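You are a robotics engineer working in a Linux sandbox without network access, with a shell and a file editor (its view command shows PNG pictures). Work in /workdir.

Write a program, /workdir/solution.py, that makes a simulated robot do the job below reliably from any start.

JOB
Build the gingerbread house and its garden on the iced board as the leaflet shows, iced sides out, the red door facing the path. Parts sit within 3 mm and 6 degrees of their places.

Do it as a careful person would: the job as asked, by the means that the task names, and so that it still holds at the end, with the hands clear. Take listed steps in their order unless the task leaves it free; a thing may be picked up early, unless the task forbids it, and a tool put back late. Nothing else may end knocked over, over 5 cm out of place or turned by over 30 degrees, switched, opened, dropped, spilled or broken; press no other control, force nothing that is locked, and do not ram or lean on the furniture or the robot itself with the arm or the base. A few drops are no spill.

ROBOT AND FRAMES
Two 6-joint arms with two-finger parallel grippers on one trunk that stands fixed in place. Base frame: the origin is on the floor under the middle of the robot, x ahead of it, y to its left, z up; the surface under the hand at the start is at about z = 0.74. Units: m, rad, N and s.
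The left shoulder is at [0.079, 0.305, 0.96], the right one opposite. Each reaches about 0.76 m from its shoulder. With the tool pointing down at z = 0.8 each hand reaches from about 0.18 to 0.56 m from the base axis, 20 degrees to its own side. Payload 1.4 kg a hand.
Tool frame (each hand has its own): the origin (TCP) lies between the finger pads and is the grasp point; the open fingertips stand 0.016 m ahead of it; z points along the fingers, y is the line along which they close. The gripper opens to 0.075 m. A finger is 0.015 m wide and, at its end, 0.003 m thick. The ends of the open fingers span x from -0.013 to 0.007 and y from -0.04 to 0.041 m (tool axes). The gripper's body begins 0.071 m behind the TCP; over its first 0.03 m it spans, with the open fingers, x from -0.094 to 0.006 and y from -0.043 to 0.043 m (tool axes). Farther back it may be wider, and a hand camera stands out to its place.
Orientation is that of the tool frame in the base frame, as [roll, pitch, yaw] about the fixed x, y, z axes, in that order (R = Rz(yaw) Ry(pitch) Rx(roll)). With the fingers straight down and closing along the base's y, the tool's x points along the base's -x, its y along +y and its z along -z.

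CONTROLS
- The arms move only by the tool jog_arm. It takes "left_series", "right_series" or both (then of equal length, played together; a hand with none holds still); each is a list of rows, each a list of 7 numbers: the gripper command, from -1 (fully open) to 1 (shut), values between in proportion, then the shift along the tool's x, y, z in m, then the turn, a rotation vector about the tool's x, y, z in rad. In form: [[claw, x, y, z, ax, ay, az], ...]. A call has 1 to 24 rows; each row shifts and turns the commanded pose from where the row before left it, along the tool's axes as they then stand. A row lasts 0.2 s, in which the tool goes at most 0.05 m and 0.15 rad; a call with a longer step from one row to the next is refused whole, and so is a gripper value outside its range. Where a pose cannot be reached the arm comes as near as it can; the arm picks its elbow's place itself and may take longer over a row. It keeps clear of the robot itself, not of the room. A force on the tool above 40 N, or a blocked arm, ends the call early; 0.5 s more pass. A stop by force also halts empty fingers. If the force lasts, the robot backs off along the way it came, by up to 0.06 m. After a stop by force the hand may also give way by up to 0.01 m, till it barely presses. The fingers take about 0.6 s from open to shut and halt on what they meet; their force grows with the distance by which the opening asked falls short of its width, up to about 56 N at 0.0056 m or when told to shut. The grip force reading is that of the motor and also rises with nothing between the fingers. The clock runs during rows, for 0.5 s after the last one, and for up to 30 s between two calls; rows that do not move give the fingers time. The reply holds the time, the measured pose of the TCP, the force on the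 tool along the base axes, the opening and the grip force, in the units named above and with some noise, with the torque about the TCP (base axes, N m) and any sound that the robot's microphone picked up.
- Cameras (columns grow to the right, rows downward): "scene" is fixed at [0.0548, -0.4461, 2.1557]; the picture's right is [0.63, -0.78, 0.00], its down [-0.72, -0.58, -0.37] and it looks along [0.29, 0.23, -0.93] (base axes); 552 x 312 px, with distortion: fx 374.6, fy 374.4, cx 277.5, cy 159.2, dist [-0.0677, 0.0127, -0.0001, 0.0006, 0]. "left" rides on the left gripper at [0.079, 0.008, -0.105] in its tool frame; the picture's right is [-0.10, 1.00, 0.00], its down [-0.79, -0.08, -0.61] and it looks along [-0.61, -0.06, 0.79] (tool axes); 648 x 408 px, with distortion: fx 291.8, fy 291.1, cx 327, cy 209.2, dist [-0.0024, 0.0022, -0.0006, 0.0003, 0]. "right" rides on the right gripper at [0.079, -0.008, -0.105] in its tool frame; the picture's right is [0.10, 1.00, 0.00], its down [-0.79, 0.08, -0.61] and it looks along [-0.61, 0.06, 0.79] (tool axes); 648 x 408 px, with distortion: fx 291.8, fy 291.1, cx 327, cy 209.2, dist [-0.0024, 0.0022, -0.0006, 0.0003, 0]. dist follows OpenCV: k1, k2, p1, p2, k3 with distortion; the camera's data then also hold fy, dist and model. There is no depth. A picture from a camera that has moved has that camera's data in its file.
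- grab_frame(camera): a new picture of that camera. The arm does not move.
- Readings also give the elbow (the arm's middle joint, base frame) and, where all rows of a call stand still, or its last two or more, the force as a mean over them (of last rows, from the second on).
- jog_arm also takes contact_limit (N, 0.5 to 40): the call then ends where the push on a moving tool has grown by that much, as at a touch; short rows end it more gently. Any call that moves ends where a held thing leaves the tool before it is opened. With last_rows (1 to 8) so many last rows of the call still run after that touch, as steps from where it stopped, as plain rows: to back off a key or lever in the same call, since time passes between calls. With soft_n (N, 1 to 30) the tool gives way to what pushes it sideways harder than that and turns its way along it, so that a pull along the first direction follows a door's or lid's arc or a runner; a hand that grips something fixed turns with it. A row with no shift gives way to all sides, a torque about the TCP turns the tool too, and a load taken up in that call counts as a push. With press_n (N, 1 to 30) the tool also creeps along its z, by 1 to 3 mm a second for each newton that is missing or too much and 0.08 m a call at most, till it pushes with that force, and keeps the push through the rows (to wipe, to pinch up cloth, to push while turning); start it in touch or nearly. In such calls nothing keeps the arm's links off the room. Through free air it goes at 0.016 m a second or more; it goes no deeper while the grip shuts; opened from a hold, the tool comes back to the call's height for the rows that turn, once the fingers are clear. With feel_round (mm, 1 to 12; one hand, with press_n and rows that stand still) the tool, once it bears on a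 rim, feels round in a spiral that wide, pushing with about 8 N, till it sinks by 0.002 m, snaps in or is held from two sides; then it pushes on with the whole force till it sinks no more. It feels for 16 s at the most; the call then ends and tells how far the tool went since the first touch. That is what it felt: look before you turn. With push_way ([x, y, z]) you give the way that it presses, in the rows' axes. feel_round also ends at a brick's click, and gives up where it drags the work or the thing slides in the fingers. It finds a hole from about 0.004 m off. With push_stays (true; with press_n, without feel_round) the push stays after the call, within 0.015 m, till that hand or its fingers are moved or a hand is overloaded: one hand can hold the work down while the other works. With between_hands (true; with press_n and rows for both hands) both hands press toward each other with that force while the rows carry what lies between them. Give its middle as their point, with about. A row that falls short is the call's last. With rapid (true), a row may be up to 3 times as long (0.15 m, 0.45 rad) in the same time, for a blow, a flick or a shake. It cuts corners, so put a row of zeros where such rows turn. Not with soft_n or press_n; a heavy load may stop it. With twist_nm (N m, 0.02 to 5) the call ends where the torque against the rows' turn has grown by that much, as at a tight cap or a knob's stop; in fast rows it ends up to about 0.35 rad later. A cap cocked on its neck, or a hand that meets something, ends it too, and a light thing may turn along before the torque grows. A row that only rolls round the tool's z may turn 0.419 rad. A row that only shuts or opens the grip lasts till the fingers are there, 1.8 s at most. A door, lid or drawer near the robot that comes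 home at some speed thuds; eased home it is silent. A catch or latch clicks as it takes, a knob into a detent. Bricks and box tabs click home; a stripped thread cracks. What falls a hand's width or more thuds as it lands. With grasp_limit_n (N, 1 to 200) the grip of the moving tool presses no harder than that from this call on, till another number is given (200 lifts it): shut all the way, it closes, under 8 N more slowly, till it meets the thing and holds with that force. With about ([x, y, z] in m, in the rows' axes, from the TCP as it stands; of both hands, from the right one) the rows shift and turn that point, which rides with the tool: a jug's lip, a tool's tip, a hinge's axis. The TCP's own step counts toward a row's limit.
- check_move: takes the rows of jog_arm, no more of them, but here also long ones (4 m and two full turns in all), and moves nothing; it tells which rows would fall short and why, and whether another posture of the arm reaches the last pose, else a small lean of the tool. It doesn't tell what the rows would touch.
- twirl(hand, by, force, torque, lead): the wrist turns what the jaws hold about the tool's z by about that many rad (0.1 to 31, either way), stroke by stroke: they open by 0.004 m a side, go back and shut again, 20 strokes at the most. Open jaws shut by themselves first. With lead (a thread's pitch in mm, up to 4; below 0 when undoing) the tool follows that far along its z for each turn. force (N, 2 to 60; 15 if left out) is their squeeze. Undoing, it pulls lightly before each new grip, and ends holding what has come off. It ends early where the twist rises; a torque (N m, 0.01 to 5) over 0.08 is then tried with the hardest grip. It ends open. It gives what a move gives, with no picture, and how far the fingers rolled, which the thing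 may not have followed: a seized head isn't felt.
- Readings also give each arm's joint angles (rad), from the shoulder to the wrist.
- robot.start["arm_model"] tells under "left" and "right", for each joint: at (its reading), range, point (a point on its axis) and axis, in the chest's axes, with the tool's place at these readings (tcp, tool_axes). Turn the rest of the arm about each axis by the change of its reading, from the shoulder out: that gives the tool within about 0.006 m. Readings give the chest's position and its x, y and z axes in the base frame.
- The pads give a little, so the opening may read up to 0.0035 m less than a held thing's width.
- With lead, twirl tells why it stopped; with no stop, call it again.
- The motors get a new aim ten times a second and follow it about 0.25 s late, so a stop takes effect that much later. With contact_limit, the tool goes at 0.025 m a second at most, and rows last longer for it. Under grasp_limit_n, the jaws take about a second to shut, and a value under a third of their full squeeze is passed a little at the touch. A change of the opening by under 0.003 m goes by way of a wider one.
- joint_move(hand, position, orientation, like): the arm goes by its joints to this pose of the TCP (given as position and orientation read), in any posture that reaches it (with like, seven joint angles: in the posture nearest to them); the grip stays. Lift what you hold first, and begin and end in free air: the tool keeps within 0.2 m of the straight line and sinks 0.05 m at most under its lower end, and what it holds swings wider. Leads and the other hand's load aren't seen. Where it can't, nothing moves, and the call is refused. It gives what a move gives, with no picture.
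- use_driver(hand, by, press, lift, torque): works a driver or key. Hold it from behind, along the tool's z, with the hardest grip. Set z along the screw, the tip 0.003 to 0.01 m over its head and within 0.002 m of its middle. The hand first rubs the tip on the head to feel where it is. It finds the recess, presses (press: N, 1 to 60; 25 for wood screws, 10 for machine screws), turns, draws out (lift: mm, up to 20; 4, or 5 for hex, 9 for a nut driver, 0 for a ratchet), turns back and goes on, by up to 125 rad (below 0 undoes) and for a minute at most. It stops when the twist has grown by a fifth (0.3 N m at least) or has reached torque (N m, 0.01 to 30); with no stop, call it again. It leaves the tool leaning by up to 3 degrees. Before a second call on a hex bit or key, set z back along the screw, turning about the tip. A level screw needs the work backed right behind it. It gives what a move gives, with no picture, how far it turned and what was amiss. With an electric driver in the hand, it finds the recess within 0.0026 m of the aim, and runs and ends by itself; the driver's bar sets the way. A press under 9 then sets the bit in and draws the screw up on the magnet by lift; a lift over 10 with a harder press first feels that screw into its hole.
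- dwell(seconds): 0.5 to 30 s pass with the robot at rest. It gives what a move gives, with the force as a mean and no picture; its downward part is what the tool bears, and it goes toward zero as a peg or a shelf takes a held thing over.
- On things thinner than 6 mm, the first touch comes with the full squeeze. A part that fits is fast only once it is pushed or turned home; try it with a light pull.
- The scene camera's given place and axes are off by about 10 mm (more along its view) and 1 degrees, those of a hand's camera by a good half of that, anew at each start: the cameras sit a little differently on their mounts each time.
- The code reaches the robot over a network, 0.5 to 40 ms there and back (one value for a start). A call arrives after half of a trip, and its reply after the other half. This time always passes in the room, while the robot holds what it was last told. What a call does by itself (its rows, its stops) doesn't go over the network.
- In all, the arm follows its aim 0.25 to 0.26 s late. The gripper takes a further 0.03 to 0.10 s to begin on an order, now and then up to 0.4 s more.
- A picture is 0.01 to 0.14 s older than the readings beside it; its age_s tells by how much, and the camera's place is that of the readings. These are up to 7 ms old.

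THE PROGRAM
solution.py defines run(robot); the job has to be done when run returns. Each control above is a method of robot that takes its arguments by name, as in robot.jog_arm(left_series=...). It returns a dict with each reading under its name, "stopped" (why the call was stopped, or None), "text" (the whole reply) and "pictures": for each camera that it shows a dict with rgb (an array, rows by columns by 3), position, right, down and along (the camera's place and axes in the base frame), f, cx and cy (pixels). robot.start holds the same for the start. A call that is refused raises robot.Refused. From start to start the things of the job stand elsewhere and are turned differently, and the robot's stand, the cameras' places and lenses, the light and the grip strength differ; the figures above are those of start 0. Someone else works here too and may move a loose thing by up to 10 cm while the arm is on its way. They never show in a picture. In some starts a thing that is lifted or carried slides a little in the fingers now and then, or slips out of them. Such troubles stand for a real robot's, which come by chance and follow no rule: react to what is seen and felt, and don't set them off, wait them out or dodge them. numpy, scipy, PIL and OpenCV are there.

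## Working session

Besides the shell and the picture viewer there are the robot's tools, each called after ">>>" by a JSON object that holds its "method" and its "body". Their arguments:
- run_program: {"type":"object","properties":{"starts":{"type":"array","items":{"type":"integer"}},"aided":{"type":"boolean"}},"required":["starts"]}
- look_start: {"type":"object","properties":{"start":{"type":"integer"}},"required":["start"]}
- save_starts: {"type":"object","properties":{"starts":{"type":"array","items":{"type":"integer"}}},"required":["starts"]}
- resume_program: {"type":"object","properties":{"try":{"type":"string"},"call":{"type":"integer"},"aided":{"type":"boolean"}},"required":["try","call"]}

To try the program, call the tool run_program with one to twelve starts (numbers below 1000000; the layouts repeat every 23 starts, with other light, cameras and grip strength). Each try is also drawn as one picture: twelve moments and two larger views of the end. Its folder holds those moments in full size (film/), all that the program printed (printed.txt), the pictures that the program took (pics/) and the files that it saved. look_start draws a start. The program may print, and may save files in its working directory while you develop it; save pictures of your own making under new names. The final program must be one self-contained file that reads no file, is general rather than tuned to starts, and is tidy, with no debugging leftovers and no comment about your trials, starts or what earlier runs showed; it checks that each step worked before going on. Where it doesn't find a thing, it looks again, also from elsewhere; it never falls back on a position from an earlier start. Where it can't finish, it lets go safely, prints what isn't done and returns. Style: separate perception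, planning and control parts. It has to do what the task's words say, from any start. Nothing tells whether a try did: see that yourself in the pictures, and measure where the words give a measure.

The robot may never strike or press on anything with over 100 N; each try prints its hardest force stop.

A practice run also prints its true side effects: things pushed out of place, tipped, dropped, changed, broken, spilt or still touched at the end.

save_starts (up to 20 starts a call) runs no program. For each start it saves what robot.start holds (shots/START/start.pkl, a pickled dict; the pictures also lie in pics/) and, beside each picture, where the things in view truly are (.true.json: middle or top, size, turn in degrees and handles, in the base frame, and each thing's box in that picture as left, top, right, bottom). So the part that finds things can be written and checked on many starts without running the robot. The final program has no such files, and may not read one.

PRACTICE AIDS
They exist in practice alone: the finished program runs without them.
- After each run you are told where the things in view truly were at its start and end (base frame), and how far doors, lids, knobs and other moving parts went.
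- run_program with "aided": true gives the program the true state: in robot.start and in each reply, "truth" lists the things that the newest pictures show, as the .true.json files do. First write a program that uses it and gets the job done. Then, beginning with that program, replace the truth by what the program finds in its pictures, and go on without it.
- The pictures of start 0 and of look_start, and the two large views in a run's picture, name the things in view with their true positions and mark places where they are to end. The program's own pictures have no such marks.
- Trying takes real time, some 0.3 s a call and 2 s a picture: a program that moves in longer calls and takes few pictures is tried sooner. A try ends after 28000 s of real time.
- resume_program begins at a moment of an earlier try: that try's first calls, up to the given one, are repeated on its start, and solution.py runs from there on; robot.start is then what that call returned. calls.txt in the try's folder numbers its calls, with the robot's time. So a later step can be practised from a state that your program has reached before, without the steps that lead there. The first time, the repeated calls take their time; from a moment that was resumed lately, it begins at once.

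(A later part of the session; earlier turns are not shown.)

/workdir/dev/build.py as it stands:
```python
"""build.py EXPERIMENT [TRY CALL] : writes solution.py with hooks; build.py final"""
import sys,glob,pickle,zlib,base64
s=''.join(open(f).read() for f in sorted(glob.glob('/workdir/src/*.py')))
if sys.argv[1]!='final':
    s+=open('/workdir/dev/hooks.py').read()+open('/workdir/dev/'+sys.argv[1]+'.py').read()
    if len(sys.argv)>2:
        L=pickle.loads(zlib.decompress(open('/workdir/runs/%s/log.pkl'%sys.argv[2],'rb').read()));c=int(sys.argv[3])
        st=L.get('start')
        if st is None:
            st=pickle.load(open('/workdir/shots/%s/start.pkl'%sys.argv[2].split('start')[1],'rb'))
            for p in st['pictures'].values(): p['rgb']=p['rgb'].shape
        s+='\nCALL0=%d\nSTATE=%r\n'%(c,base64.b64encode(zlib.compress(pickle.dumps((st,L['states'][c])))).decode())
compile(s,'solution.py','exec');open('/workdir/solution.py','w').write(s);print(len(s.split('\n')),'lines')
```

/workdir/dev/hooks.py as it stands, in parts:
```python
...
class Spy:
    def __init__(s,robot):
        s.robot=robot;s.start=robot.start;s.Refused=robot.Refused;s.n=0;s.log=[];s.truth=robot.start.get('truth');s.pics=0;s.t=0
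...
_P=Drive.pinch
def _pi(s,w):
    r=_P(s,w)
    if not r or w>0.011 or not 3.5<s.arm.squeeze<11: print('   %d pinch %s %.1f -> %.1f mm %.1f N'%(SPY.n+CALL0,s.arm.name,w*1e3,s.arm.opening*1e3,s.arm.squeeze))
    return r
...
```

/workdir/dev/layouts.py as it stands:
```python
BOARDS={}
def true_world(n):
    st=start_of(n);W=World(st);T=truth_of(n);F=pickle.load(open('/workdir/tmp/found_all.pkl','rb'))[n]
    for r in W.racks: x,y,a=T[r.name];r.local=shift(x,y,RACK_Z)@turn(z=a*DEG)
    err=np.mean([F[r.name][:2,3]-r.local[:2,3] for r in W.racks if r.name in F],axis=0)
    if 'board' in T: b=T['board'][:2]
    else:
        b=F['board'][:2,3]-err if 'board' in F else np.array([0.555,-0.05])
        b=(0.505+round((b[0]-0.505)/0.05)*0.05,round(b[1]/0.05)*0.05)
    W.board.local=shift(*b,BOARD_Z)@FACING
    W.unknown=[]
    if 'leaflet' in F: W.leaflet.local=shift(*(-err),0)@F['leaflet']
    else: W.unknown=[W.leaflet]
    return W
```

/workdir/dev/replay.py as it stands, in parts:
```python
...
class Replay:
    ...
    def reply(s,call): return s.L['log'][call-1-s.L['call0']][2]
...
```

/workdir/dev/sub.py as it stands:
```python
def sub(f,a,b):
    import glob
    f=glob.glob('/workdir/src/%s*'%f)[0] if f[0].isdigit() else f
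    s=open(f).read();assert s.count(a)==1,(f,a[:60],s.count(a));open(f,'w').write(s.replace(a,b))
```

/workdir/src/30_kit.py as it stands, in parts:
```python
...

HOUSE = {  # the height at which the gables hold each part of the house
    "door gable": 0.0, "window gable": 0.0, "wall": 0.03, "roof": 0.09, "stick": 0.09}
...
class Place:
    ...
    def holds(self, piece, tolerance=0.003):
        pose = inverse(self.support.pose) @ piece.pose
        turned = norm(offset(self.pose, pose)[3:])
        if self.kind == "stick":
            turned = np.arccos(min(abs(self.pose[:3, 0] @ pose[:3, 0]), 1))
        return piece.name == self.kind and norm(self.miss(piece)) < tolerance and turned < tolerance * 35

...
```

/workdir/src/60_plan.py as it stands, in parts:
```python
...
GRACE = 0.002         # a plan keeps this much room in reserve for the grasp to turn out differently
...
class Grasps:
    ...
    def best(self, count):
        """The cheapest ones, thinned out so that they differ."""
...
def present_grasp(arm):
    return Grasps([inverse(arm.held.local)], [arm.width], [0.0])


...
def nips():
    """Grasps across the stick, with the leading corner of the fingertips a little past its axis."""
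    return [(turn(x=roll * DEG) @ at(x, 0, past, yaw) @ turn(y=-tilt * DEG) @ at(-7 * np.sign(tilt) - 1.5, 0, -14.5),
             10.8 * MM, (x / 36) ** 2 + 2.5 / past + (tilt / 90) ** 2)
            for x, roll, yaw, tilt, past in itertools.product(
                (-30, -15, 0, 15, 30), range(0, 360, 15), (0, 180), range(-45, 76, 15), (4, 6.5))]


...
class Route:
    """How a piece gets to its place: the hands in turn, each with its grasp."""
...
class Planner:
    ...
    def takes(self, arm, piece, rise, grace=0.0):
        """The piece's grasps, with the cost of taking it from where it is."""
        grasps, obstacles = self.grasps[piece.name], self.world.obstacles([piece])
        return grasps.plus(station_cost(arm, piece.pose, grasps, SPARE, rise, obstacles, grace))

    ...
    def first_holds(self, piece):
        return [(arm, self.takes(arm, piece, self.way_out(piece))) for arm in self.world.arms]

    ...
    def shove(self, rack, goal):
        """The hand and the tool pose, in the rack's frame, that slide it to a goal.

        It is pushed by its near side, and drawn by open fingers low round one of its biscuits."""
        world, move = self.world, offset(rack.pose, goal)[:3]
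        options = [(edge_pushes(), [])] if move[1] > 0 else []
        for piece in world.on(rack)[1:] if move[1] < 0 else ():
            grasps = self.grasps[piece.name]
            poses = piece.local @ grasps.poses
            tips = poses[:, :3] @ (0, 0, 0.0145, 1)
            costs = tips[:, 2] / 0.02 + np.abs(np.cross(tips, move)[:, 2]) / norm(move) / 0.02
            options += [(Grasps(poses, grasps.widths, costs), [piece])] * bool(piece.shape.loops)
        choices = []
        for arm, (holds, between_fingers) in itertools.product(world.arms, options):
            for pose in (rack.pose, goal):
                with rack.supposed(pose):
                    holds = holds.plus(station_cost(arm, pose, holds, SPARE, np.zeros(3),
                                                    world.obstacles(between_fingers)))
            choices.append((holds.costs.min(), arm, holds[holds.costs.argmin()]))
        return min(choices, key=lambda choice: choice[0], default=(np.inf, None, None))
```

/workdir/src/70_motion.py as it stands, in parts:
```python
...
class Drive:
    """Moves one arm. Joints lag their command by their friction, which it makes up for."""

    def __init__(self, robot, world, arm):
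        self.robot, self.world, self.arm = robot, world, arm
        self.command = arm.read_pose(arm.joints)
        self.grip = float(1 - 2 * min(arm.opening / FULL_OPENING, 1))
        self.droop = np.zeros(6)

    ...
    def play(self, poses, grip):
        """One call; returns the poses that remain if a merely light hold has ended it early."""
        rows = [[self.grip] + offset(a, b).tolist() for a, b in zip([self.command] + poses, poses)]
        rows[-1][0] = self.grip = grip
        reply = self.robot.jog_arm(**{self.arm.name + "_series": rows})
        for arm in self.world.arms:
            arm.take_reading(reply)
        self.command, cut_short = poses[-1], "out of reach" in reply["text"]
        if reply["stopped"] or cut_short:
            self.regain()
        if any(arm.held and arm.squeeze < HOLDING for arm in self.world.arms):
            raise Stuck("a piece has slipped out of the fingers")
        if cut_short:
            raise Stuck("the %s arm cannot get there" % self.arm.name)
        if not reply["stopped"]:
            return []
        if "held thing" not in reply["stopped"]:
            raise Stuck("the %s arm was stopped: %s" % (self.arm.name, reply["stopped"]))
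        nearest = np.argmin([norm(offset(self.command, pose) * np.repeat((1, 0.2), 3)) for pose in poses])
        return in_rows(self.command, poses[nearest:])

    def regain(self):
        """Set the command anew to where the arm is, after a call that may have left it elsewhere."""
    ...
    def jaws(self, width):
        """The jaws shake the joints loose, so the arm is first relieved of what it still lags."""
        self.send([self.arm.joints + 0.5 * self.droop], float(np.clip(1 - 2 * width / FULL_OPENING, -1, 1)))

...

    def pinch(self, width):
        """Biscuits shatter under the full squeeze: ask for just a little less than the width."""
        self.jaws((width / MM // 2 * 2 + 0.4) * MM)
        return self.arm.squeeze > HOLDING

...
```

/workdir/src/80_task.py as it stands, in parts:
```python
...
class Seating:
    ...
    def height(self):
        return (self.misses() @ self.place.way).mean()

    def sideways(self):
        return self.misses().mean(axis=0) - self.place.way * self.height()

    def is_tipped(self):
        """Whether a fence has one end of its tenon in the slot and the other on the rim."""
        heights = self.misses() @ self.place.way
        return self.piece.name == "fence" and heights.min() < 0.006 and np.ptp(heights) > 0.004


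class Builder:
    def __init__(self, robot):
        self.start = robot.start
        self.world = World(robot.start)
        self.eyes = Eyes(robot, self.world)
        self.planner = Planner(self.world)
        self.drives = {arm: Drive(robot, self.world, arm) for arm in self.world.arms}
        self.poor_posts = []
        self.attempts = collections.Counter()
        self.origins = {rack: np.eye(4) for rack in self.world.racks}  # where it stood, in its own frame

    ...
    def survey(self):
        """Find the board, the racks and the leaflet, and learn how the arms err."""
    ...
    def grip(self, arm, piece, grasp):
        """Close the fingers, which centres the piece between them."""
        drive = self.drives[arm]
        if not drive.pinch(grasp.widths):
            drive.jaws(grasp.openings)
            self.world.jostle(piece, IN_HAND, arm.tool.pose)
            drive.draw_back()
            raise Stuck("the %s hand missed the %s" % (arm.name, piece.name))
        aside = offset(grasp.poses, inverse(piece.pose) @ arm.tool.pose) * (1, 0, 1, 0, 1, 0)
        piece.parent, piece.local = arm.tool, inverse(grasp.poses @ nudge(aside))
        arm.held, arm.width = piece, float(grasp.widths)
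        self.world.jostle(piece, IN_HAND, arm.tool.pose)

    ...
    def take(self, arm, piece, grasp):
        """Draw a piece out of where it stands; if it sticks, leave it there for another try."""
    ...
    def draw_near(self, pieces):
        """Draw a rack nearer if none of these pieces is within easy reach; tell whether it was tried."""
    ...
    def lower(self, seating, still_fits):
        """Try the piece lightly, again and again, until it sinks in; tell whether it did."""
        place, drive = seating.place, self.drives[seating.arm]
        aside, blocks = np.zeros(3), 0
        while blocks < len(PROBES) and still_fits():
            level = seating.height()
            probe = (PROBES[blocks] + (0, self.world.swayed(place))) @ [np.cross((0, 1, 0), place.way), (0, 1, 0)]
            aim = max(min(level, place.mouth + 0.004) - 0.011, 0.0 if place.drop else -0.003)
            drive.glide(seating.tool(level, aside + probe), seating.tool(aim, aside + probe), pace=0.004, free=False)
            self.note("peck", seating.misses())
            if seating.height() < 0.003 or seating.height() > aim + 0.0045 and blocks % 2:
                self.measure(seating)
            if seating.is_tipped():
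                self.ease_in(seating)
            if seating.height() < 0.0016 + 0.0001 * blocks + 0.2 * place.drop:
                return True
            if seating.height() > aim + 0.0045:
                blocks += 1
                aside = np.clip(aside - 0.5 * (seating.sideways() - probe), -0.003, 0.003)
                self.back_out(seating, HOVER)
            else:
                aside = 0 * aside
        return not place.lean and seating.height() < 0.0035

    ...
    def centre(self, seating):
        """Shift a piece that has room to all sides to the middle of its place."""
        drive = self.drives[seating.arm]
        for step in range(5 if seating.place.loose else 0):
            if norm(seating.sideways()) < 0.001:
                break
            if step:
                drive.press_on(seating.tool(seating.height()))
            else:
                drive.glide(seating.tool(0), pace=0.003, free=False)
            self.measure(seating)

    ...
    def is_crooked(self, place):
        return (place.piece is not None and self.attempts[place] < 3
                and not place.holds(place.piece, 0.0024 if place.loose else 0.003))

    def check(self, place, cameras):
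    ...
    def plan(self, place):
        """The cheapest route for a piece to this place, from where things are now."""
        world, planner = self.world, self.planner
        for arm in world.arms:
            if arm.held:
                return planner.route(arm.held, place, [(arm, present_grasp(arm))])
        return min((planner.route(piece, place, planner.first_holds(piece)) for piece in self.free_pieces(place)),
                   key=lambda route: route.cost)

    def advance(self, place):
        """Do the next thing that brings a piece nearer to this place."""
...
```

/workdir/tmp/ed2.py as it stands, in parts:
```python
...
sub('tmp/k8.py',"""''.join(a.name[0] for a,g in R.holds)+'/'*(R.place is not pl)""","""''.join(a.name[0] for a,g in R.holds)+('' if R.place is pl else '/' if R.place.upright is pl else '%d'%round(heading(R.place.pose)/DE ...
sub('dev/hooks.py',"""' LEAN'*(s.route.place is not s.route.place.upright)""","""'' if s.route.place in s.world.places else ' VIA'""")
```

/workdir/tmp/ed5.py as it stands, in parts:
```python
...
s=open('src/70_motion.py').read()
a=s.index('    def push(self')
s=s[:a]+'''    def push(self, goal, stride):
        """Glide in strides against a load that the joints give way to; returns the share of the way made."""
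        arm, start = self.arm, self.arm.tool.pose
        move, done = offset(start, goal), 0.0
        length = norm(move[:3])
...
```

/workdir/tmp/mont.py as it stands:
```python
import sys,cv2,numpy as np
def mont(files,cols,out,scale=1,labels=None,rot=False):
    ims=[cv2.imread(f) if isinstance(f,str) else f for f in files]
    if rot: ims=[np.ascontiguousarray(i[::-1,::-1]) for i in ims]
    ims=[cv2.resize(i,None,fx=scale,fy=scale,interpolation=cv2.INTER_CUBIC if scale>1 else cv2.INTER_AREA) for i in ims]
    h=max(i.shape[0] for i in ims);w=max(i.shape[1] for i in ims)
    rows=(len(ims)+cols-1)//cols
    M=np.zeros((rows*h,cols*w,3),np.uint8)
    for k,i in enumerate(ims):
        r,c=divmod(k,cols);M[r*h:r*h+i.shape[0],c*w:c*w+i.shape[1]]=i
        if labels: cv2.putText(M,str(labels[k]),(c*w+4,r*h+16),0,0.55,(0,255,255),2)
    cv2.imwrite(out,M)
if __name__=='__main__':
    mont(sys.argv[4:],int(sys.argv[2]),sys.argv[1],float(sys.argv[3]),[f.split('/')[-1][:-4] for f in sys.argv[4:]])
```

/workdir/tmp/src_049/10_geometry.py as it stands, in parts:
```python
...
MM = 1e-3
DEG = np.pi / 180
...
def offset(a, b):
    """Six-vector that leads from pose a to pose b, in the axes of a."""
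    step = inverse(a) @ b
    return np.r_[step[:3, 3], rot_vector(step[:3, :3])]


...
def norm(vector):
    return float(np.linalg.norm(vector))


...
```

```bash
cd /workdir && grep -n "" runs/051_start1/notes.txt | sed -n '/ridge$/,$p' | cut -c1-330 | head -50; for s in 11 16; do echo; echo == $s; sed -n '/ ridge$/,/right cane$/p' runs/051_start$s/notes.txt | cut -c1-700; done
```

```text
50:== call 449 t=730 real=1098 ridge
51: > 449 adjust left roof 
52: s464(-1.7 5.4 0.3) s467(-1.4 1.6 -0.2) s470(-1.2 0.7 -0.3) s473(-1.0 -0.0 -0.5) s476(-1.0 -0.1 -0.6) s479(-1.0 -0.0 -0.7) s482(-1.0 0.4 -0.6) placed486(-1.4 -0.0 0.3)
53: > 486 inspect  
54:   misses back gable(-0.3 -0.6 0.6) front gable(0.0 0.1 -0.0) left wall(-0.1 1.0 -0.0) right wall(-1.0 1.2 0.2) left roof(-1.2 0.3 0.1) right roof(1.0 0.2 -0.2) ridge(0.0 -5.7 -0.8)
55:== call 496 t=795 real=1193 left roof
56: > 496 adjust ridge 
57: > 496 adjust ridge 
58: > 496 adjust ridge 
59: > take VIA 4.3 r(w8 6,60 z+0+0-10 y+0+10+0 c0.4)
60:Trying again: the right hand does not get round the cane.
61: > take VIA 5.7 r(w8 1,31 z-3+0-10 y+0+10+0 c1.8)
62:Trying again: the right hand does not get round the cane.
63: > take VIA 6.4 r(w8 7,60 z-3+0-10 y+0+10+0 c2.6)
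64: > take VIA 5.1 r(w8 7,60 z-5+0-9 y+0-10+0 c1.1)
65:Trying again: the right hand does not get round the cane.
66: > take VIA 5.9 r(w8 7,60 z-5+0-9 y+0+10+0 c1.7)
67: > insert VIA 4.2 
68: s581(0.5 -2.5 17.1) p582(-1.5 0.2 12.4)F4 p584(-0.8 -0.0 11.5)F4 s586(-1.4 -3.2 11.4) p588(-0.6 1.9 12.4)F4 p590(0.9 2.7 12.4)F5 s592(-0.5 -2.1 10.9) p594(-1.1 2.2 11.7)F4 p596(1.2 2.1 11.6)F4 s598(-1.1 -3.1 10.6) p600(2.1 2.6 10.8)F4 p602(-0.8 1.3 11.3)F5   SLID fit192 [ 0  0  0  3 63  4]
69: s604(-3.1 -3.7 10.4) p606(0.3 3.0 11.0)F4 p608(-0.9 3.1 11.2)F4 s610(-2.5 -1.2 10.4) p612(0.2 2.1 11.2)F4 p614(1.7 1.6 11.2)F4   SLID fit194 [ 0  0  0  3 63  4]
70: s616(-0.7 -3.5 10.1) p618(-0.0 1.8 10.7)F4 p620(3.3 2.4 10.5)F4   SLID fit195 [-1  0  0  4 77  4]
71: s622(0.5 -3.5 10.2) p624(0.9 4.2 11.4)F3 p626(1.7 1.3 11.4)F4   SLID fit196 [-1  0  0  3 72  2]
72: s628(-1.0 -3.9 10.3) p630(1.3 4.3 11.5)F4 p632(-0.4 3.5 11.1)F3   SLID fit197 [-1  0  0  7 67  6]
73: s634(-2.6 -1.7 10.2)Trying again: the right cane does not go in.
74: > insert VIA 4.9 
75:Trying again: no way to bring the left cane to its place.
76:Trying again: no way to bring the left cane to its place.
77:Trying again: no way to bring the left cane to its place.
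78:Trying again: no way to bring the left cane to its place.
79: > hand_over VIA 10.3 l(w8 -2,12 z+4-9+0 y-9-4+0 c1.3)
80: > hand_over VIA 4.6 r(w8 5,60 z+5+0-9 y+0-10+0 c0.4)
81: > insert VIA 0.2 
82: s689(-0.2 1.1 19.6) p690(0.7 2.1 4.0)F0 p691(0.8 2.7 0.7)F3 s693(-0.0 0.3 0.3)== call 695 t=1087 real=1551 cane
83: > 695 shove panel rack [  19.   64.    0.   -0.    0. -112.]
84: > 716 locate panel rack 
85: > 718 shove garden rack [ 0. 25.  0.  0.  0.  7.]
86: > 736 locate garden rack 
87:== call 740 t=1159 real=1598 end; pictures 221
88:MISSING ['ridge', 'left cane', 'right cane', 'left tree', 'right tree', 'left fence', 'right fence'] cpu 155

== 11
== call 343 t=558 real=843 ridge
 > take VIA 4.2 r(w8 7,60 z-3+0-10 y+0+10+0 c0.3)
 > insert VIA 3.8 
 s373(-0.0 -2.6 19.1) p374(-0.0 2.6 10.9)F5 p376(2.1 0.6 10.6)F5 s378(-0.4 -3.3 10.4) p380(-0.6 1.1 10.9)F4 p382(4.4 1.0 10.2)F6 s384(2.2 -2.1 10.0) p386(0.8 0.3 9.8)F5 p388(2.5 -0.6 10.0)F5 s390(1.2 -2.2 10.1) p392(-0.1 1.3 10.9)F4 p394(1.5 2.7 10.4)F6 s396(-1.7 -0.8 9.5) p398(0.8 2.8 10.1)F4 p400(-1.5 2.0 10.3)F3 s402(-4.6 -1.4 9.7) p404(-0.3 -1.2 9.6)F4 p406(1.3 1.0 9.6)F3 s408(0.2 -0.5 9.9) p410(1.9 0.4 10.5)F2 p412(-0.8 0.0 10.5)F3 s414(-2.5 -1.5 10.2) p416(-1.9 2.4 10.9)F2 p418(6.8 2.1 9.8)F5 s420(3.7 -1.2 9.9) p422(0.5 0.6 10.9)F3 p424(0.2 1.7 10.6)F4 s426(-0.6 0.5 10.1)Trying again: the right cane does not go in.
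 > insert VIA 3.8 
 s435(1.0 0.2 23.0) p436(1.2 -0.6 10.3)F2 p438(0.4 0.4 10.4)F3 s440(-1.3 -1.4 10.9) p442(2.8 2.1 11.3)F3 p444(-0.9 1.8 11.3)F3 s446(-2.5 0.2 11.0) p448(1.3 3.1 11.6)F4 p450(3.5 -0.2 11.3)F5 s452(-0.3 -4.3 10.8) p454(-1.3 -0.0 11.3)F3 p456(2.6 0.2 11.2)F3 s458(1.0 -0.6 10.9) p460(0.2 0.5 11.9)F4 p462(-0.5 2.6 11.1)F3 s464(-2.4 0.7 10.8) p466(0.0 0.4 12.0)F3 p468(0.7 2.0 11.4)F3 s470(-0.1 0.6 10.7) p472(1.3 -1.3 11.6)F3 p474(0.3 -1.8 11.4)F3 s476(-0.8 -2.5 11.0) p478(-1.5 1.7 11.9)F2 p480(3.0 -0.6 10.7)F3 s482(1.7 -1.3 11.0) p484(-0.8 1.4 12.0)F3 p486(2.5 -0.2 12.0)F4 s488(0.3 -2.4 11.1)Trying again: the right cane does not go in.
 > insert VIA 3.9 
 s496(0.2 -2.4 15.9) p497(3.2 -1.6 2.6)F2 s499(3.0 -1.8 1.5) placed503(0.0 -2.7 -0.5)
== call 503 t=763 real=1202 right cane

== 16
== call 428 t=696 real=1000 ridge
 > take VIA 7.0 r(w8 -0,32 z+0+0-10 y+0+10+0 c1.7)
 > insert VIA 4.6 
   SLID fit169 [  0   0  -4  13 -13  25]
   TRACK FAILED    fit184 N 456r 457l: cane 74/0.46, board 1374/0.91, door gable 216/0.75, window gable 17/0.94, roof 767/0.96, roof 1628/0.90, wall 41/0.93, wall 52/0.85, stick 784/0.72 | right hand 1.2/3, cane 0.5/32
 s457(-0.1 4.1 20.5) p458(-0.8 2.7 12.4)F6 p460(0.7 0.2 11.9)F7 s462(0.2 1.6 12.1) p464(0.6 0.3 11.9)F7 p466(0.4 -0.6 11.2)F6 s468(0.2 0.7 11.6) p470(0.8 -1.4 11.4)F6 p472(1.3 -1.9 11.4)F5   TRACK FAILED    fit208 N 473r 474l: cane 60/0.52, board 1326/0.88, door gable 171/0.71, window gable 18/0.89, roof 787/0.75, roof 1554/0.82, wall 36/0.94, wall 43/0.79, stick 793/0.72 | right hand 1.2/1
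 s474(-0.1 -1.7 11.5) p476(-1.8 1.7 11.5)F5 p478(0.3 0.5 11.0)F6   TRACK FAILED    fit216 N 479r 480l: cane 67/0.39, board 1317/0.88, door gable 196/0.68, window gable 18/0.89, roof 810/0.76, roof 1600/0.83, wall 43/0.91, wall 45/0.78, stick 775/0.72 | cane 1.7/10
 s480(-0.5 1.8 11.2) p482(2.0 -1.8 10.6)F5 p484(0.3 -2.4 10.5)F5   TRACK FAILED    fit224 N 485r 486l: cane 48/0.62, board 1339/0.88, door gable 183/0.68, window gable 20/0.90, roof 769/0.76, roof 1547/0.82, wall 39/0.97, wall 46/0.85, stick 791/0.69 | right hand 0.8/3, cane 1.4/11
 s486(-0.2 -1.7 10.9) p488(-1.2 0.2 10.8)F5 p490(-0.2 -0.0 11.0)F5   TRACK FAILED    fit232 N 491r 492l: cane 45/0.58, board 1344/0.88, door gable 197/0.64, window gable 20/0.90, roof 789/0.90, roof 1646/0.85, wall 42/0.90, wall 46/0.80, stick 807/0.69 | cane 3.0/37
 s492(-1.3 0.8 10.9) p494(0.2 -0.6 10.3)F4 p496(1.1 -0.0 10.0)F5   TRACK FAILED    fit240 N 497r 498l: cane 57/0.53, board 1384/0.89, door gable 189/0.69, window gable 18/0.94, roof 768/0.90, roof 1670/0.85, wall 41/0.95, wall 44/0.89, stick 779/0.71 | cane 1.5/92
 s498(0.1 0.8 10.6) p500(1.1 1.2 9.8)F4 p502(0.3 -2.0 9.5)F6   TRACK FAILED    fit248 N 503r 504l: cane 64/0.44, board 1412/0.89, door gable 166/0.70, window gable 21/0.90, roof 658/0.88, roof 1626/0.87, wall 38/0.97, wall 49/0.82, stick 792/0.67 | cane 1.2/47
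 s504(-1.0 -1.8 10.2) p506(1.5 1.1 9.5)F6 p508(-1.2 0.6 9.5)F6REJ   fit257 N 509r 510l: cane 76/0.41, board 1416/0.90, door gable 153/0.65, window gable 19/0.89, roof 571/0.86, roof 1688/0.90, wall 42/0.90, wall 50/0.76, stick 692/0.69 | cane 1.7/53
   TRACK FAILED    fit257 N 509r 510l: cane 76/0.41, board 1416/0.90, door gable 153/0.65, window gable 19/0.89, roof 571/0.86, roof 1688/0.90, wall 42/0.90, wall 50/0.76, stick 692/0.69 | cane 1.7/53
 s510(-1.7 1.8 9.6)Trying again: the left cane does not go in.
 > insert VIA 4.2 
   SLID fit258 [ 1  0  0  6 90  0]
 s518(-1.8 0.9 15.9) p519(-2.8 3.1 9.6)F3 p521(0.1 -0.7 8.9)F5 s523(-2.0 -1.0 9.7) p525(0.8 -1.1 9.4)F4 p527(-0.0 1.0 9.9)F4 s529(-1.3 1.3 10.0) p531(-0.1 1.4 9.9)F3 p533(2.9 -0.3 9.3)F4 s535(1.3 -0.4 9.8) p537(-1.2 0.5 9.9)F3 p539(1.8 -0.6 9.7)F5 s541(0.4 -0.5 9.9) p543(0.1 0.1 9.8)F4 p545(1.8 -1.7 10.2)F3 s547(0.8 -1.3 10.3) p549(1.1 -1.9 10.1)F3 p551(0.0 1.5 10.5)F4 s553(-1.0 2.0 10.6) p555(-0.4 1.5 10.6)F4 p557(2.1 -2.2 10.5)F4 s559(1.0 -1.3 10.7) p561(0.2 -0.2 10.6)F5 p563(3.0 0.6 10.4)F4 s565(1.9 0.6 10.2) p567(0.2 -0.6 10.3)F3 p569(-1.1 0.3 10.8)F4 s571(-3.1 -0.0 10.9)Trying again: the left cane does not go in.
 > insert VIA 3.8 
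 s580(-1.1 2.1 19.8) p581(-1.8 2.8 11.2)F2 p583(-0.2 0.2 11.2)F3 s585(-0.7 1.2 11.2) p587(2.3 -1.6 6.1)F1 p588(2.2 -1.6 -0.7)F3 s590(1.2 -0.1 -0.4) placed594(-1.3 -1.3 -0.8)
== call 594 t=954 real=1433 left cane
 > take 0.6 l(w8 8,59 z-9+0-5 y+0-10+0 c0.3)
 > insert 0.2 
 s621(1.4 1.0 22.0) p622(0.5 0.2 9.4)F4 p624(0.3 1.2 9.9)F4 s626(0.2 0.6 9.9) p628(-1.4 -0.0 1.8)F2 s630(-0.1 -0.4 1.2) placed634(-1.5 -0.2 -0.8)
== call 634 t=1013 real=1495 left cane
 > take 10.9 r(w8 5,60 z+5+0-9 y+0+10+0 c0.5) l(w8 -0,11 z+0-10+3 y-10+0+0 c1.3) r(w8 8,60 z-7+0-7 y+0+10+0 c0.6)
 > hand_over 10.4 l(w8 -0,11 z+0-10+3 y-10+0+0 c1.3)
 > hand_over 4.8 r(w8 8,60 z-7+0-7 y+0+10+0 c0.6)
 > insert 0.3 
   SLID fit347 [  3   0  -1 -27  59   7]
 s706(-1.4 0.3 20.0) p707(-1.6 0.6 11.2)F2 p709(-0.6 0.2 11.5)F4 s711(-0.5 1.2 12.0) p713(-0.3 -1.0 8.0)F1 p714(-0.4 -1.4 -0.6)F2 s716(-0.4 -0.4 -0.1) placed720(1.9 0.3 -0.7)
== call 720 t=1151 real=1646 right cane
```

```bash
cd /workdir && python3 dev/calls.py 051_start3 528 552; echo; grep -h "pinch" runs/0{49,51}_*/notes.txt | awk '{print $4,$6,$8}' | sort | uniq -c | sort -k2,2 -k4,4n | awk '{printf "%s|", $0}' | tr -s ' '
```

```text
528 r n9 at 300 26 1009 by 37 64 14 lag 1 0 0 F 0 0 -1 w38.1/0.1
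529 r n2 at 299 27 1010 by 0 0 0 lag 1 0 1 F 0 0 0 w74.9/0.0
530 pic r; 531 r n2 at 299 27 1010 by -1 0 0 lag 1 -1 1 F 0 0 1 w0.1/41.8
532 r n2 at 299 27 1010 by 0 0 0 lag 1 0 1 F 0 0 -1 w21.9/0.0
533 r n14 at 351 30 987 by 52 3 -22 lag 0 -2 -4 F 0 0 2 w21.9/0.0
534 pic r; 535 pic l; 536 r n3 at 350 39 986 by -2 8 -2 lag 3 2 -1 F -2 -1 0 w21.9/0.1
537 r n6 at 349 79 975 by 0 40 -11 lag 3 4 0 F 0 -2 0 w21.9/0.1
538 pic r; 539 pic l; 540 r n3 at 349 83 974 by -1 4 -1 lag 3 3 1 F 0 0 1 w21.9/0.0
541 r n2 at 349 83 975 by 1 0 1 lag 0 0 0 F 1 1 0 w7.1/40.0
542 l n2 at 361 102 973 by 0 0 0 lag 1 -1 1 F 0 0 0 w37.4/0.0
543 l n8 at 356 125 1012 by -6 23 39 lag 0 -1 7 F -1 -1 -1 w37.4/0.1
544 r n19 at 501 30 855 by 152 -53 -119 lag 4 -3 -7 F -1 1 0 w6.9/39.5
545 l n15 at 480 123 849 by 124 -3 -164 lag -2 -2 -5 F -2 0 1 w37.4/0.0
546 l n2 at 481 122 848 by 1 0 -1 lag 0 -1 0 F 0 -1 0 w74.9/0.0
547 pic r; 548 pic l; 549 r n14 at 502 29 820 by 0 0 -35 lag 0 -1 -8 F -1 0 1 w6.9/40.2
550 pic r; 551 pic l; 552 r n8 at 503 28 806 by 1 -2 -14 lag -2 -1 -9 F 0 0 0 w6.9/39.8

 1 10.8 10.3 2.5| 1 10.8 10.6 2.5| 1 10.8 10.0 2.7| 1 10.8 10.6 2.7| 2 10.8 10.4 2.7| 1 10.8 10.3 2.8| 1 10.8 10.6 2.8| 1 10.8 10.7 2.8| 1 10.8 10.8 2.8| 1 10.8 10.3 2.9| 1 10.8 10.6 2.9| 1 10.8 10.9 2.9| 1 10.8 10.4 3.0| 1 10.8 10.5 3.1| 1 10.8 10.6 3.1| 1 10.8 10.7 3.1| 1 10.8 10.4 3.2| 1 10.8 10.5 3.2| 1 10.8 10.6 3.3| 1 10.8 10.5 3.4| 1 10.8 10.7 3.4| 1 7.7 7.1 40.0| 1 7.7 7.3 42.3|
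```

```bash
cd /workdir && ls dev/ tmp/*.md 2>/dev/null | tr '\n' ' '; grep -l -i "cane\|stick" dev/x*.py; grep -h -i "broke\|shatter" runs/*/printed.txt runs/*/calls.txt 2>/dev/null | cut -c1-160 | sort | uniq -c | sort -rn | head
```

```text
dev/: D.json base.py bot.py build.py calls.py eng.py err.py ex1.py ex2.py ex3.py ex4.py fit.py grip.py hooks.py joints.py kit0.py kit1.py layouts.py lib.py moves.py path.py pic.py plot.py replay.py sub.py truth.py view.py x1.py x2.py x3.py x4.py x5.py x6.py x7.py x8.py dev/x2.py
      1 6.4: (e-0.4 7.1 0.7N 0.8s) (e0.1 7.3 0.2N 1.2s)  BROKE False True
```

```bash
cd /workdir && python3 - <<'E'
import pickle,zlib,glob
o=[]
for d in glob.glob('runs/0[345]*_*/log.pkl'):
    try: L=pickle.loads(zlib.decompress(open(d,'rb').read()))
    except: continue
    f=[max((k.get(h+'_finger_force',0) for n,kw,k in L['log']),default=0) for h in('left','right')]
    o.append((round(max(f)),d.split('start')[1].split('/')[0]))
print(sorted(set(o)))
E
cat dev/sub.py; sed -n 1,40p dev/x8.py
```

```text
[(0, '24'), (0, '30'), (0, '62'), (36, '44'), (38, '47'), (39, '24'), (39, '47'), (40, '1'), (40, '12'), (40, '13'), (40, '17'), (40, '23'), (40, '35'), (40, '40'), (40, '5'), (40, '7'), (41, '13'), (41, '16'), (41, '30'), (41, '33'), (41, '39'), (41, '62'), (42, '21'), (42, '26'), (42, '43'), (42, '44'), (42, '45'), (42, '67'), (43, '2'), (43, '23'), (43, '3'), (43, '32'), (43, '37'), (43, '49'), (43, '50'), (44, '2'), (44, '23'), (44, '25'), (44, '27'), (44, '32'), (44, '50'), (45, '29'), (46, '11'), (46, '19'), (46, '34'), (46, '42'), (46, '8'), (54, '26'), (55, '45'), (56, '2'), (56, '22'), (57, '2'), (60, '11'), (60, '34')]
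def sub(f,a,b):
    import glob
    f=glob.glob('/workdir/src/%s*'%f)[0] if f[0].isdigit() else f
    s=open(f).read();assert s.count(a)==1,(f,a[:60],s.count(a));open(f,'w').write(s.replace(a,b))

def main(B):
    W=B.world;arm=W.arms[1];d=B.drives[arm];rng=np.random.default_rng(1)
    d.learn=lambda c:None
    def stats(tag):
        L=[]
        for base in ((-0.25,-0.1,1.5,1.3,1.57,-0.25),(0.2,0.0,1.3,0.9,1.2,0.9),(-0.5,-0.2,1.6,0.6,2.0,-1.0)):
            base=np.array(base);l=[]
            for s in (1,-1):
                d.travel([base+0.08*s,base]);l.append(d.lag())
            L.append(np.mean(l,axis=0))
        print('!!',tag,*[np.round(x*1e3).astype(int) for x in L])
    def sync():
        p=d.command if 0 else arm.read_pose(arm.joints);q0=arm.joints;t0=SPY.t
        q=SPY.log[-1][2]['right_joint angles']
        try:
            r=SPY.joint_move(hand='right',position=p[:3,3].tolist(),orientation=Rotation.from_matrix(p[:3,:3]).as_euler('xyz').tolist(),like=q)
        except SPY.Refused as e:
            print('!! refused',e);return
        arm.take_reading(r);d.command=p
        print('!! sync dt %.1f'%(SPY.t-t0),np.round((arm.joints-q0)*1e3,1),r['stopped'],r['text'][:200].replace('\n','|'))
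    stats('start')
    sync();stats('synced')
    d.command=d.command@nudge(np.array([0.008,0.005,0,0,0.02,0]));stats('spoilt')
    sync();stats('synced')
    d.travel([REST])
    try: d.travel([REST+np.array([0,0,0,0.25,0,0])])
    except Stuck as e: print('!!',e)
    d.travel([REST]);stats('after limit')
    sync();stats('synced')
VERBOSE=0
```

```bash
cd /workdir && cp -r src tmp/src_051 && cat > dev/x9.py <<'E'

def main(B):
    W=B.world;B.survey()
    for name in ('cane','stick'):
        piece=next(p for p in W.pieces if p.name==name)
        for k in range(3):
            if B.draw_near([piece]): continue
            arm,g=min(B.planner.first_holds(piece),key=lambda c:c[1].costs.min());g=g[g.costs.argmin()]
            B.route=Route(piece,W.places[0],0,[(arm,g)])
            try: B.take(arm,piece,g)
            except Stuck as e: print('!!',e)
            if arm.held: break
        if not arm.held: continue
        d=B.drives[arm];o=['%.1f/%.1f'%(arm.opening*1e3,arm.squeeze)]
        try:
            for w in ((8.4,6.4,4.4,0) if name=='stick' else (4.4,2.4,0)):
                d.jaws(w*MM);o.append('%.1f:%.1f/%.1f'%(w,arm.opening*1e3,arm.squeeze))
            SPY.dwell(seconds=2)
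            print('!!',name,*o)
            B.advance(W.homes[piece])
        except Stuck as e: print('!!',name,e,*o)
        if arm.held: return
VERBOSE=0
E
python3 dev/build.py x9
```

```text
3157 lines
```

>>> {"method": "run_program", "body": {"starts": [34,2], "aided": true}}

```text
start 34: the program ran to its end; ended at 123 s after 82 calls; force stops 0; side effects: none; picture: runs/052_start34/film.png
truly, at the start (base frame, m): gingerbread door gable middle [0.551, 0.471, 0.806], turned -89.0 degrees; gingerbread window gable middle [0.553, 0.329, 0.806], turned -89.0 degrees; gingerbread side wall middle [0.443, 0.47, 0.775], turned -89.0 degrees; gingerbread side wall middle [0.445, 0.328, 0.775], turned -89.0 degrees; gingerbread roof panel middle [0.497, 0.47, 0.79], turned -89.0 degrees; gingerbread roof panel middle [0.499, 0.328, 0.79], turned -89.0 degrees; peppermint stick middle [0.545, -0.267, 0.771], turned 9.0 degrees; tall gingerbread tree middle [0.483, -0.198, 0.791], turned -81.0 degrees; small gingerbread tree middle [0.495, -0.271, 0.781], turned -81.0 degrees; gingerbread fence middle [0.429, -0.205, 0.769], turned -81.0 degrees; candy cane middle [0.453, -0.346, 0.784], turned -81.0 degrees; candy cane middle [0.508, -0.347, 0.784], turned -81.0 degrees; garden piece rack middle [0.494, -0.275, 0.755], turned -81.0 degrees; wall panel rack middle [0.498, 0.399, 0.749], turned -89.0 degrees
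truly, at the end (base frame, m): gingerbread door gable middle [0.551, 0.471, 0.806], turned -89.0 degrees; gingerbread window gable middle [0.553, 0.329, 0.806], turned -89.0 degrees; gingerbread side wall middle [0.443, 0.47, 0.775], turned -89.0 degrees; gingerbread side wall middle [0.445, 0.328, 0.775], turned -89.0 degrees; gingerbread roof panel middle [0.497, 0.47, 0.79], turned -89.0 degrees; gingerbread roof panel middle [0.499, 0.328, 0.79], turned -89.0 degrees; peppermint stick middle [0.546, -0.266, 0.771], turned 9.0 degrees; tall gingerbread tree middle [0.484, -0.198, 0.791], turned -81.0 degrees; small gingerbread tree middle [0.496, -0.271, 0.781], turned -81.0 degrees; gingerbread fence middle [0.43, -0.204, 0.769], turned -81.0 degrees; gingerbread fence middle [0.443, -0.281, 0.769], turned -81.0 degrees; candy cane middle [0.453, -0.345, 0.784], turned -81.0 degrees; candy cane middle [0.509, -0.346, 0.784], turned -81.0 degrees; garden piece rack middle [0.495, -0.275, 0.755], turned -81.0 degrees; iced house board middle [0.505, 0.05, 0.753], turned -90.0 degrees; gingerbread leaflet middle [0.792, -0.121, 0.873], turned -91.0 degrees
!! cane 7.6/10.1 4.4:7.1/46.3 2.4:7.1/46.6 0.0:7.1/46.4
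!! stick 10.8/4.0 8.4:10.1/27.7 6.4:10.0/36.8 4.4:10.0/36.9 0.0:10.0/36.8
== call 82 t=123 real=102 end; pictures 23
MISSING ['back gable', 'front gable', 'left wall', 'right wall', 'left roof', 'right roof', 'ridge', 'left cane', 'right cane', 'left tree', 'right tr

start 2: the program ran to its end; ended at 145 s after 85 calls; force stops 0; side effects: none; picture: runs/052_start2/film.png
truly, at the start (base frame, m): gingerbread door gable middle [0.514, 0.335, 0.806], turned -79.0 degrees; gingerbread window gable middle [0.542, 0.195, 0.806], turned -79.0 degrees; gingerbread side wall middle [0.408, 0.313, 0.775], turned -79.0 degrees; gingerbread side wall middle [0.436, 0.174, 0.775], turned -79.0 degrees; gingerbread roof panel middle [0.461, 0.324, 0.79], turned -79.0 degrees; gingerbread roof panel middle [0.489, 0.185, 0.79], turned -79.0 degrees; peppermint stick middle [0.53, -0.442, 0.771], turned -8.0 degrees; tall gingerbread tree middle [0.49, -0.358, 0.791], turned -98.0 degrees; small gingerbread tree middle [0.481, -0.432, 0.781], turned -98.0 degrees; gingerbread fence middle [0.437, -0.349, 0.769], turned -98.0 degrees; gingerbread fence middle [0.427, -0.427, 0.769], turned -98.0 degrees; candy cane middle [0.418, -0.491, 0.784], turned -98.0 degrees; candy cane middle [0.47, -0.508, 0.784], turned -98.0 degrees; wall panel rack middle [0.475, 0.254, 0.749], turned -79.0 degrees; garden piece rack middle [0.478, -0.435, 0.755], turned -98.0 degrees
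truly, at the end (base frame, m): gingerbread door gable middle [0.514, 0.335, 0.806], turned -79.0 degrees; gingerbread window gable middle [0.542, 0.195, 0.806], turned -79.0 degrees; gingerbread side wall middle [0.408, 0.313, 0.775], turned -79.0 degrees; gingerbread side wall middle [0.436, 0.174, 0.775], turned -79.0 degrees; gingerbread roof panel middle [0.461, 0.324, 0.79], turned -79.0 degrees; gingerbread roof panel middle [0.489, 0.185, 0.79], turned -79.0 degrees; peppermint stick middle [0.529, -0.442, 0.771], turned 172.0 degrees; tall gingerbread tree middle [0.49, -0.358, 0.791], turned -98.0 degrees; small gingerbread tree middle [0.48, -0.432, 0.781], turned -98.0 degrees; gingerbread fence middle [0.437, -0.349, 0.769], turned -98.0 degrees; gingerbread fence middle [0.427, -0.427, 0.769], turned -98.0 degrees; candy cane middle [0.418, -0.491, 0.784], turned -99.0 degrees; candy cane middle [0.47, -0.508, 0.784], turned -98.0 degrees; garden piece rack middle [0.478, -0.435, 0.755], turned -98.0 degrees; iced house board middle [0.505, -0.1, 0.753], turned -90.0 degrees; gingerbread leaflet middle [0.784, -0.348, 0.873], turned -93.0 degrees
!! cane 7.7/10.1 4.4:7.2/44.3 2.4:7.2/44.3 0.0:7.2/43.9
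!! stick 10.3/3.7 8.4:10.1/27.1 6.4:10.0/34.7 4.4:10.0/34.9 0.0:10.0/57.0
== call 85 t=145 real=116 end; pictures 22
MISSING ['back gable', 'front gable', 'left wall', 'right wall', 'left roof', 'right roof', 'ridge', 'left cane', 'right cane', 'left tree', 'right tr
```

```bash
cd /workdir && cat > tmp/v2.py <<'E'
import pickle,zlib,glob,numpy as np,re,os
n=0
for d in sorted(glob.glob('runs/0[345]*_*/log.pkl')):
    try: L=pickle.loads(zlib.decompress(open(d,'rb').read()))
    except: continue
    notes=open(d[:-7]+'notes.txt').read() if os.path.exists(d[:-7]+'notes.txt') else ''
    sh=[int(x) for x in re.findall(r'> (\d+) shove',notes)]
    last={};ev=[]
    for i,(nm,kw,k) in enumerate(L['log']):
        c=i+1+L['call0']
        for t in k.get('truth') or []:
            if any(w in t['name'] for w in('rack','leaflet','board')):
                p=np.array(t['centre'])
                if t['name'] in last and np.linalg.norm(p-last[t['name']][1])>0.008 and not any(last[t['name']][0]-25<=s<=c for s in sh): ev.append((t['name'][:6],last[t['name']][0],c,np.round((p-last[t['name']][1])*1e3).tolist()))
                last[t['name']]=(c,p)
    n+=len(L['log'])>300
    sl=re.findall(r'slipped out',notes)
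    if ev or sl: print(d[5:-8],len(L['log']),ev[:3],len(sl))
print(n,'long runs')
E
python3 tmp/v2.py
```

```text
041_start26 490 [] 1
041_start30 73 [] 1
041_start45 495 [] 1
047_start34 94 [] 1
047_start45 82 [] 1
048_start35 1022 [] 1
048_start49 428 [] 1
36 long runs
```

```bash
cd /workdir && cat > tmp/ed8.py <<'E'
exec(open('dev/sub.py').read())
sub('70','''    def __init__(self, robot, world, arm):
        self.robot, self.world, self.arm = robot, world, arm
''','''    def __init__(self, robot, world, arm, drives):
        self.robot, self.world, self.arm, self.drives = robot, world, arm, drives
''')
sub('70','''        if reply["stopped"] or cut_short:
            self.regain()
''','''        for drive in self.drives.values() if reply["stopped"] or cut_short else ():
            drive.regain()
''')
sub('70','''    def pinch(self, width):
        """Biscuits shatter under the full squeeze: ask for just a little less than the width."""
        self.jaws((width / MM // 2 * 2 + 0.4) * MM)
''','''    def pinch(self, width, firmly):
        """Biscuits shatter under a firm squeeze: for them, ask for just a little less than the width."""
        self.jaws((width / MM // 2 * 2 + 0.4 - 2 * firmly) * MM)
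''')
sub('80','''        self.drives = {arm: Drive(robot, self.world, arm) for arm in self.world.arms}
''','''        self.drives = {}
        for arm in self.world.arms:
            self.drives[arm] = Drive(robot, self.world, arm, self.drives)
''')
sub('80','drive.pinch(grasp.widths)','drive.pinch(grasp.widths, piece.name in CANDY)')
sub('30','''HOUSE = {  #''','''CANDY = ("cane", "stick")

HOUSE = {  #''')
sub('60','[piece])] * bool(piece.shape.loops)','[piece])] * (piece.name not in CANDY)')
sub('60','range(-45, 76, 15), (4, 6.5))]','range(-45, 76, 15), (2, 4, 6.5))]')
sub('80','''            if seating.height() < 0.003 or seating.height() > aim + 0.0045 and blocks % 2:
''','''            if not 0.003 < seating.height() < aim + 0.0045:
''')
sub('80','''    def is_tipped(self):''','''    def is_centred(self):
        """Whether the piece is true in those ways that its place does not see to."""
        if self.piece.name == "cane":
            return abs(offset(self.place.support.pose @ self.pose, self.piece.pose)[5]) < 2 * DEG
        return not self.place.loose or norm(self.sideways()) < 0.001

    def is_tipped(self):''')
sub('80','''        """Shift a piece that has room to all sides to the middle of its place."""
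        drive = self.drives[seating.arm]
        for step in range(5 if seating.place.loose else 0):
            if norm(seating.sideways()) < 0.001:
''','''        """Bring a piece that has room to shift or to turn to the middle of its place."""
        drive = self.drives[seating.arm]
        for step in range(5):
            if seating.is_centred():
''')
sub('80','''        return (place.piece is not None and self.attempts[place] < 3
                and not place.holds(place.piece, 0.0024 if place.loose else 0.003))
''','''        return (place.piece is not None and self.attempts[place] < 3
                and not place.holds(place.piece, 0.0025 if place.loose or place.kind == "cane" else 0.003))
''')
sub('80','''        """The cheapest route for a piece to this place, from where things are now."""
        world, planner = self.world, self.planner
        for arm in world.arms:
            if arm.held:
                return planner.route(arm.held, place, [(arm, present_grasp(arm))])
''','''        """The cheapest route for a piece to this place; one that is held too badly for any goes back to its rack."""
        world, planner = self.world, self.planner
        for arm in world.arms:
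            if arm.held:
                starts = [(arm, present_grasp(arm))]
                route = planner.route(arm.held, place, starts)
                return route if np.isfinite(route.cost) else planner.route(arm.held, world.homes[arm.held], starts)
''')
sub('dev/hooks.py','''def _pi(s,w):
    r=_P(s,w)
    if not r or w>0.011 or not 3.5<s.arm.squeeze<11:''','''def _pi(s,w,f):
    r=_P(s,w,f)
    if not r or not (20<s.arm.squeeze<60 if f else 3.2<s.arm.squeeze<11):''')
E
python3 tmp/ed8.py && cat > tmp/v3.py <<'E'
exec(open('/workdir/dev/lib.py').read());exec(open('/workdir/dev/layouts.py').read())
def d(g):
    P=g.poses;t=P[:3]@(0,0,.0145,1)*1e3;return '(x%.0f dep%.1f tilt%.0f c%.1f)'%(t[0],np.hypot(t[1],t[2]),np.arcsin(P[0,2])/DEG,g.costs)
for n in map(int,sys.argv[1:]):
  W=true_world(n);PL=Planner(W)
  for pl in W.places:
    p=[p for p in W.pieces if p.name==pl.kind and p.parent is not W.board][0]
    if pl.name=='ridge':
        t=time.time();r=PL.route(p,pl,PL.first_holds(p));print(n,'route %.1f'%r.cost,[(a.name,d(g)) for a,g in r.holds],'%.1fs'%(time.time()-t),end=' ')
    p.parent=W.board;p.local=pl.pose
    if pl.name=='ridge':
        print('adjust',[d(PL.takes(a,p,np.zeros(3),GRACE).best(1)[0]) for a in W.arms if np.isfinite(PL.takes(a,p,np.zeros(3),GRACE).costs.min())]);break
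E
python3 tmp/v3.py 0 1 2 3 7 14 21
```

```text
0 route 1.5 [('right', '(x7 dep0.3 tilt30 c0.9)')] 0.5s adjust ['(x2 dep6.2 tilt75 c2.8)', '(x7 dep2.3 tilt30 c2.4)']
1 route 2.1 [('right', '(x21 dep2.0 tilt45 c1.5)')] 0.4s adjust ['(x4 dep5.4 tilt60 c2.6)', '(x6 dep4.0 tilt45 c2.4)']
2 route 1.5 [('right', '(x7 dep0.3 tilt30 c1.0)')] 0.4s adjust ['(x4 dep5.4 tilt60 c2.6)', '(x7 dep2.3 tilt30 c2.4)']
3 route 4.8 [('right', '(x-8 dep0.3 tilt30 c3.4)')] 0.3s adjust ['(x6 dep4.0 tilt45 c2.5)', '(x6 dep4.0 tilt45 c2.5)']
7 route 2.4 [('right', '(x21 dep2.0 tilt45 c1.3)')] 0.6s adjust ['(x6 dep4.0 tilt45 c2.4)', '(x4 dep5.4 tilt60 c2.6)']
14 route 1.6 [('right', '(x7 dep0.3 tilt30 c1.0)')] 0.6s adjust ['(x6 dep4.0 tilt45 c2.5)', '(x7 dep2.3 tilt30 c2.4)']
21 route 1.5 [('right', '(x-7 dep0.3 tilt-30 c0.9)')] 0.4s adjust ['(x6 dep4.0 tilt45 c2.5)', '(x7 dep2.3 tilt30 c2.4)']
```

```bash
cd /workdir && python3 dev/build.py x1
```

```text
3151 lines
```

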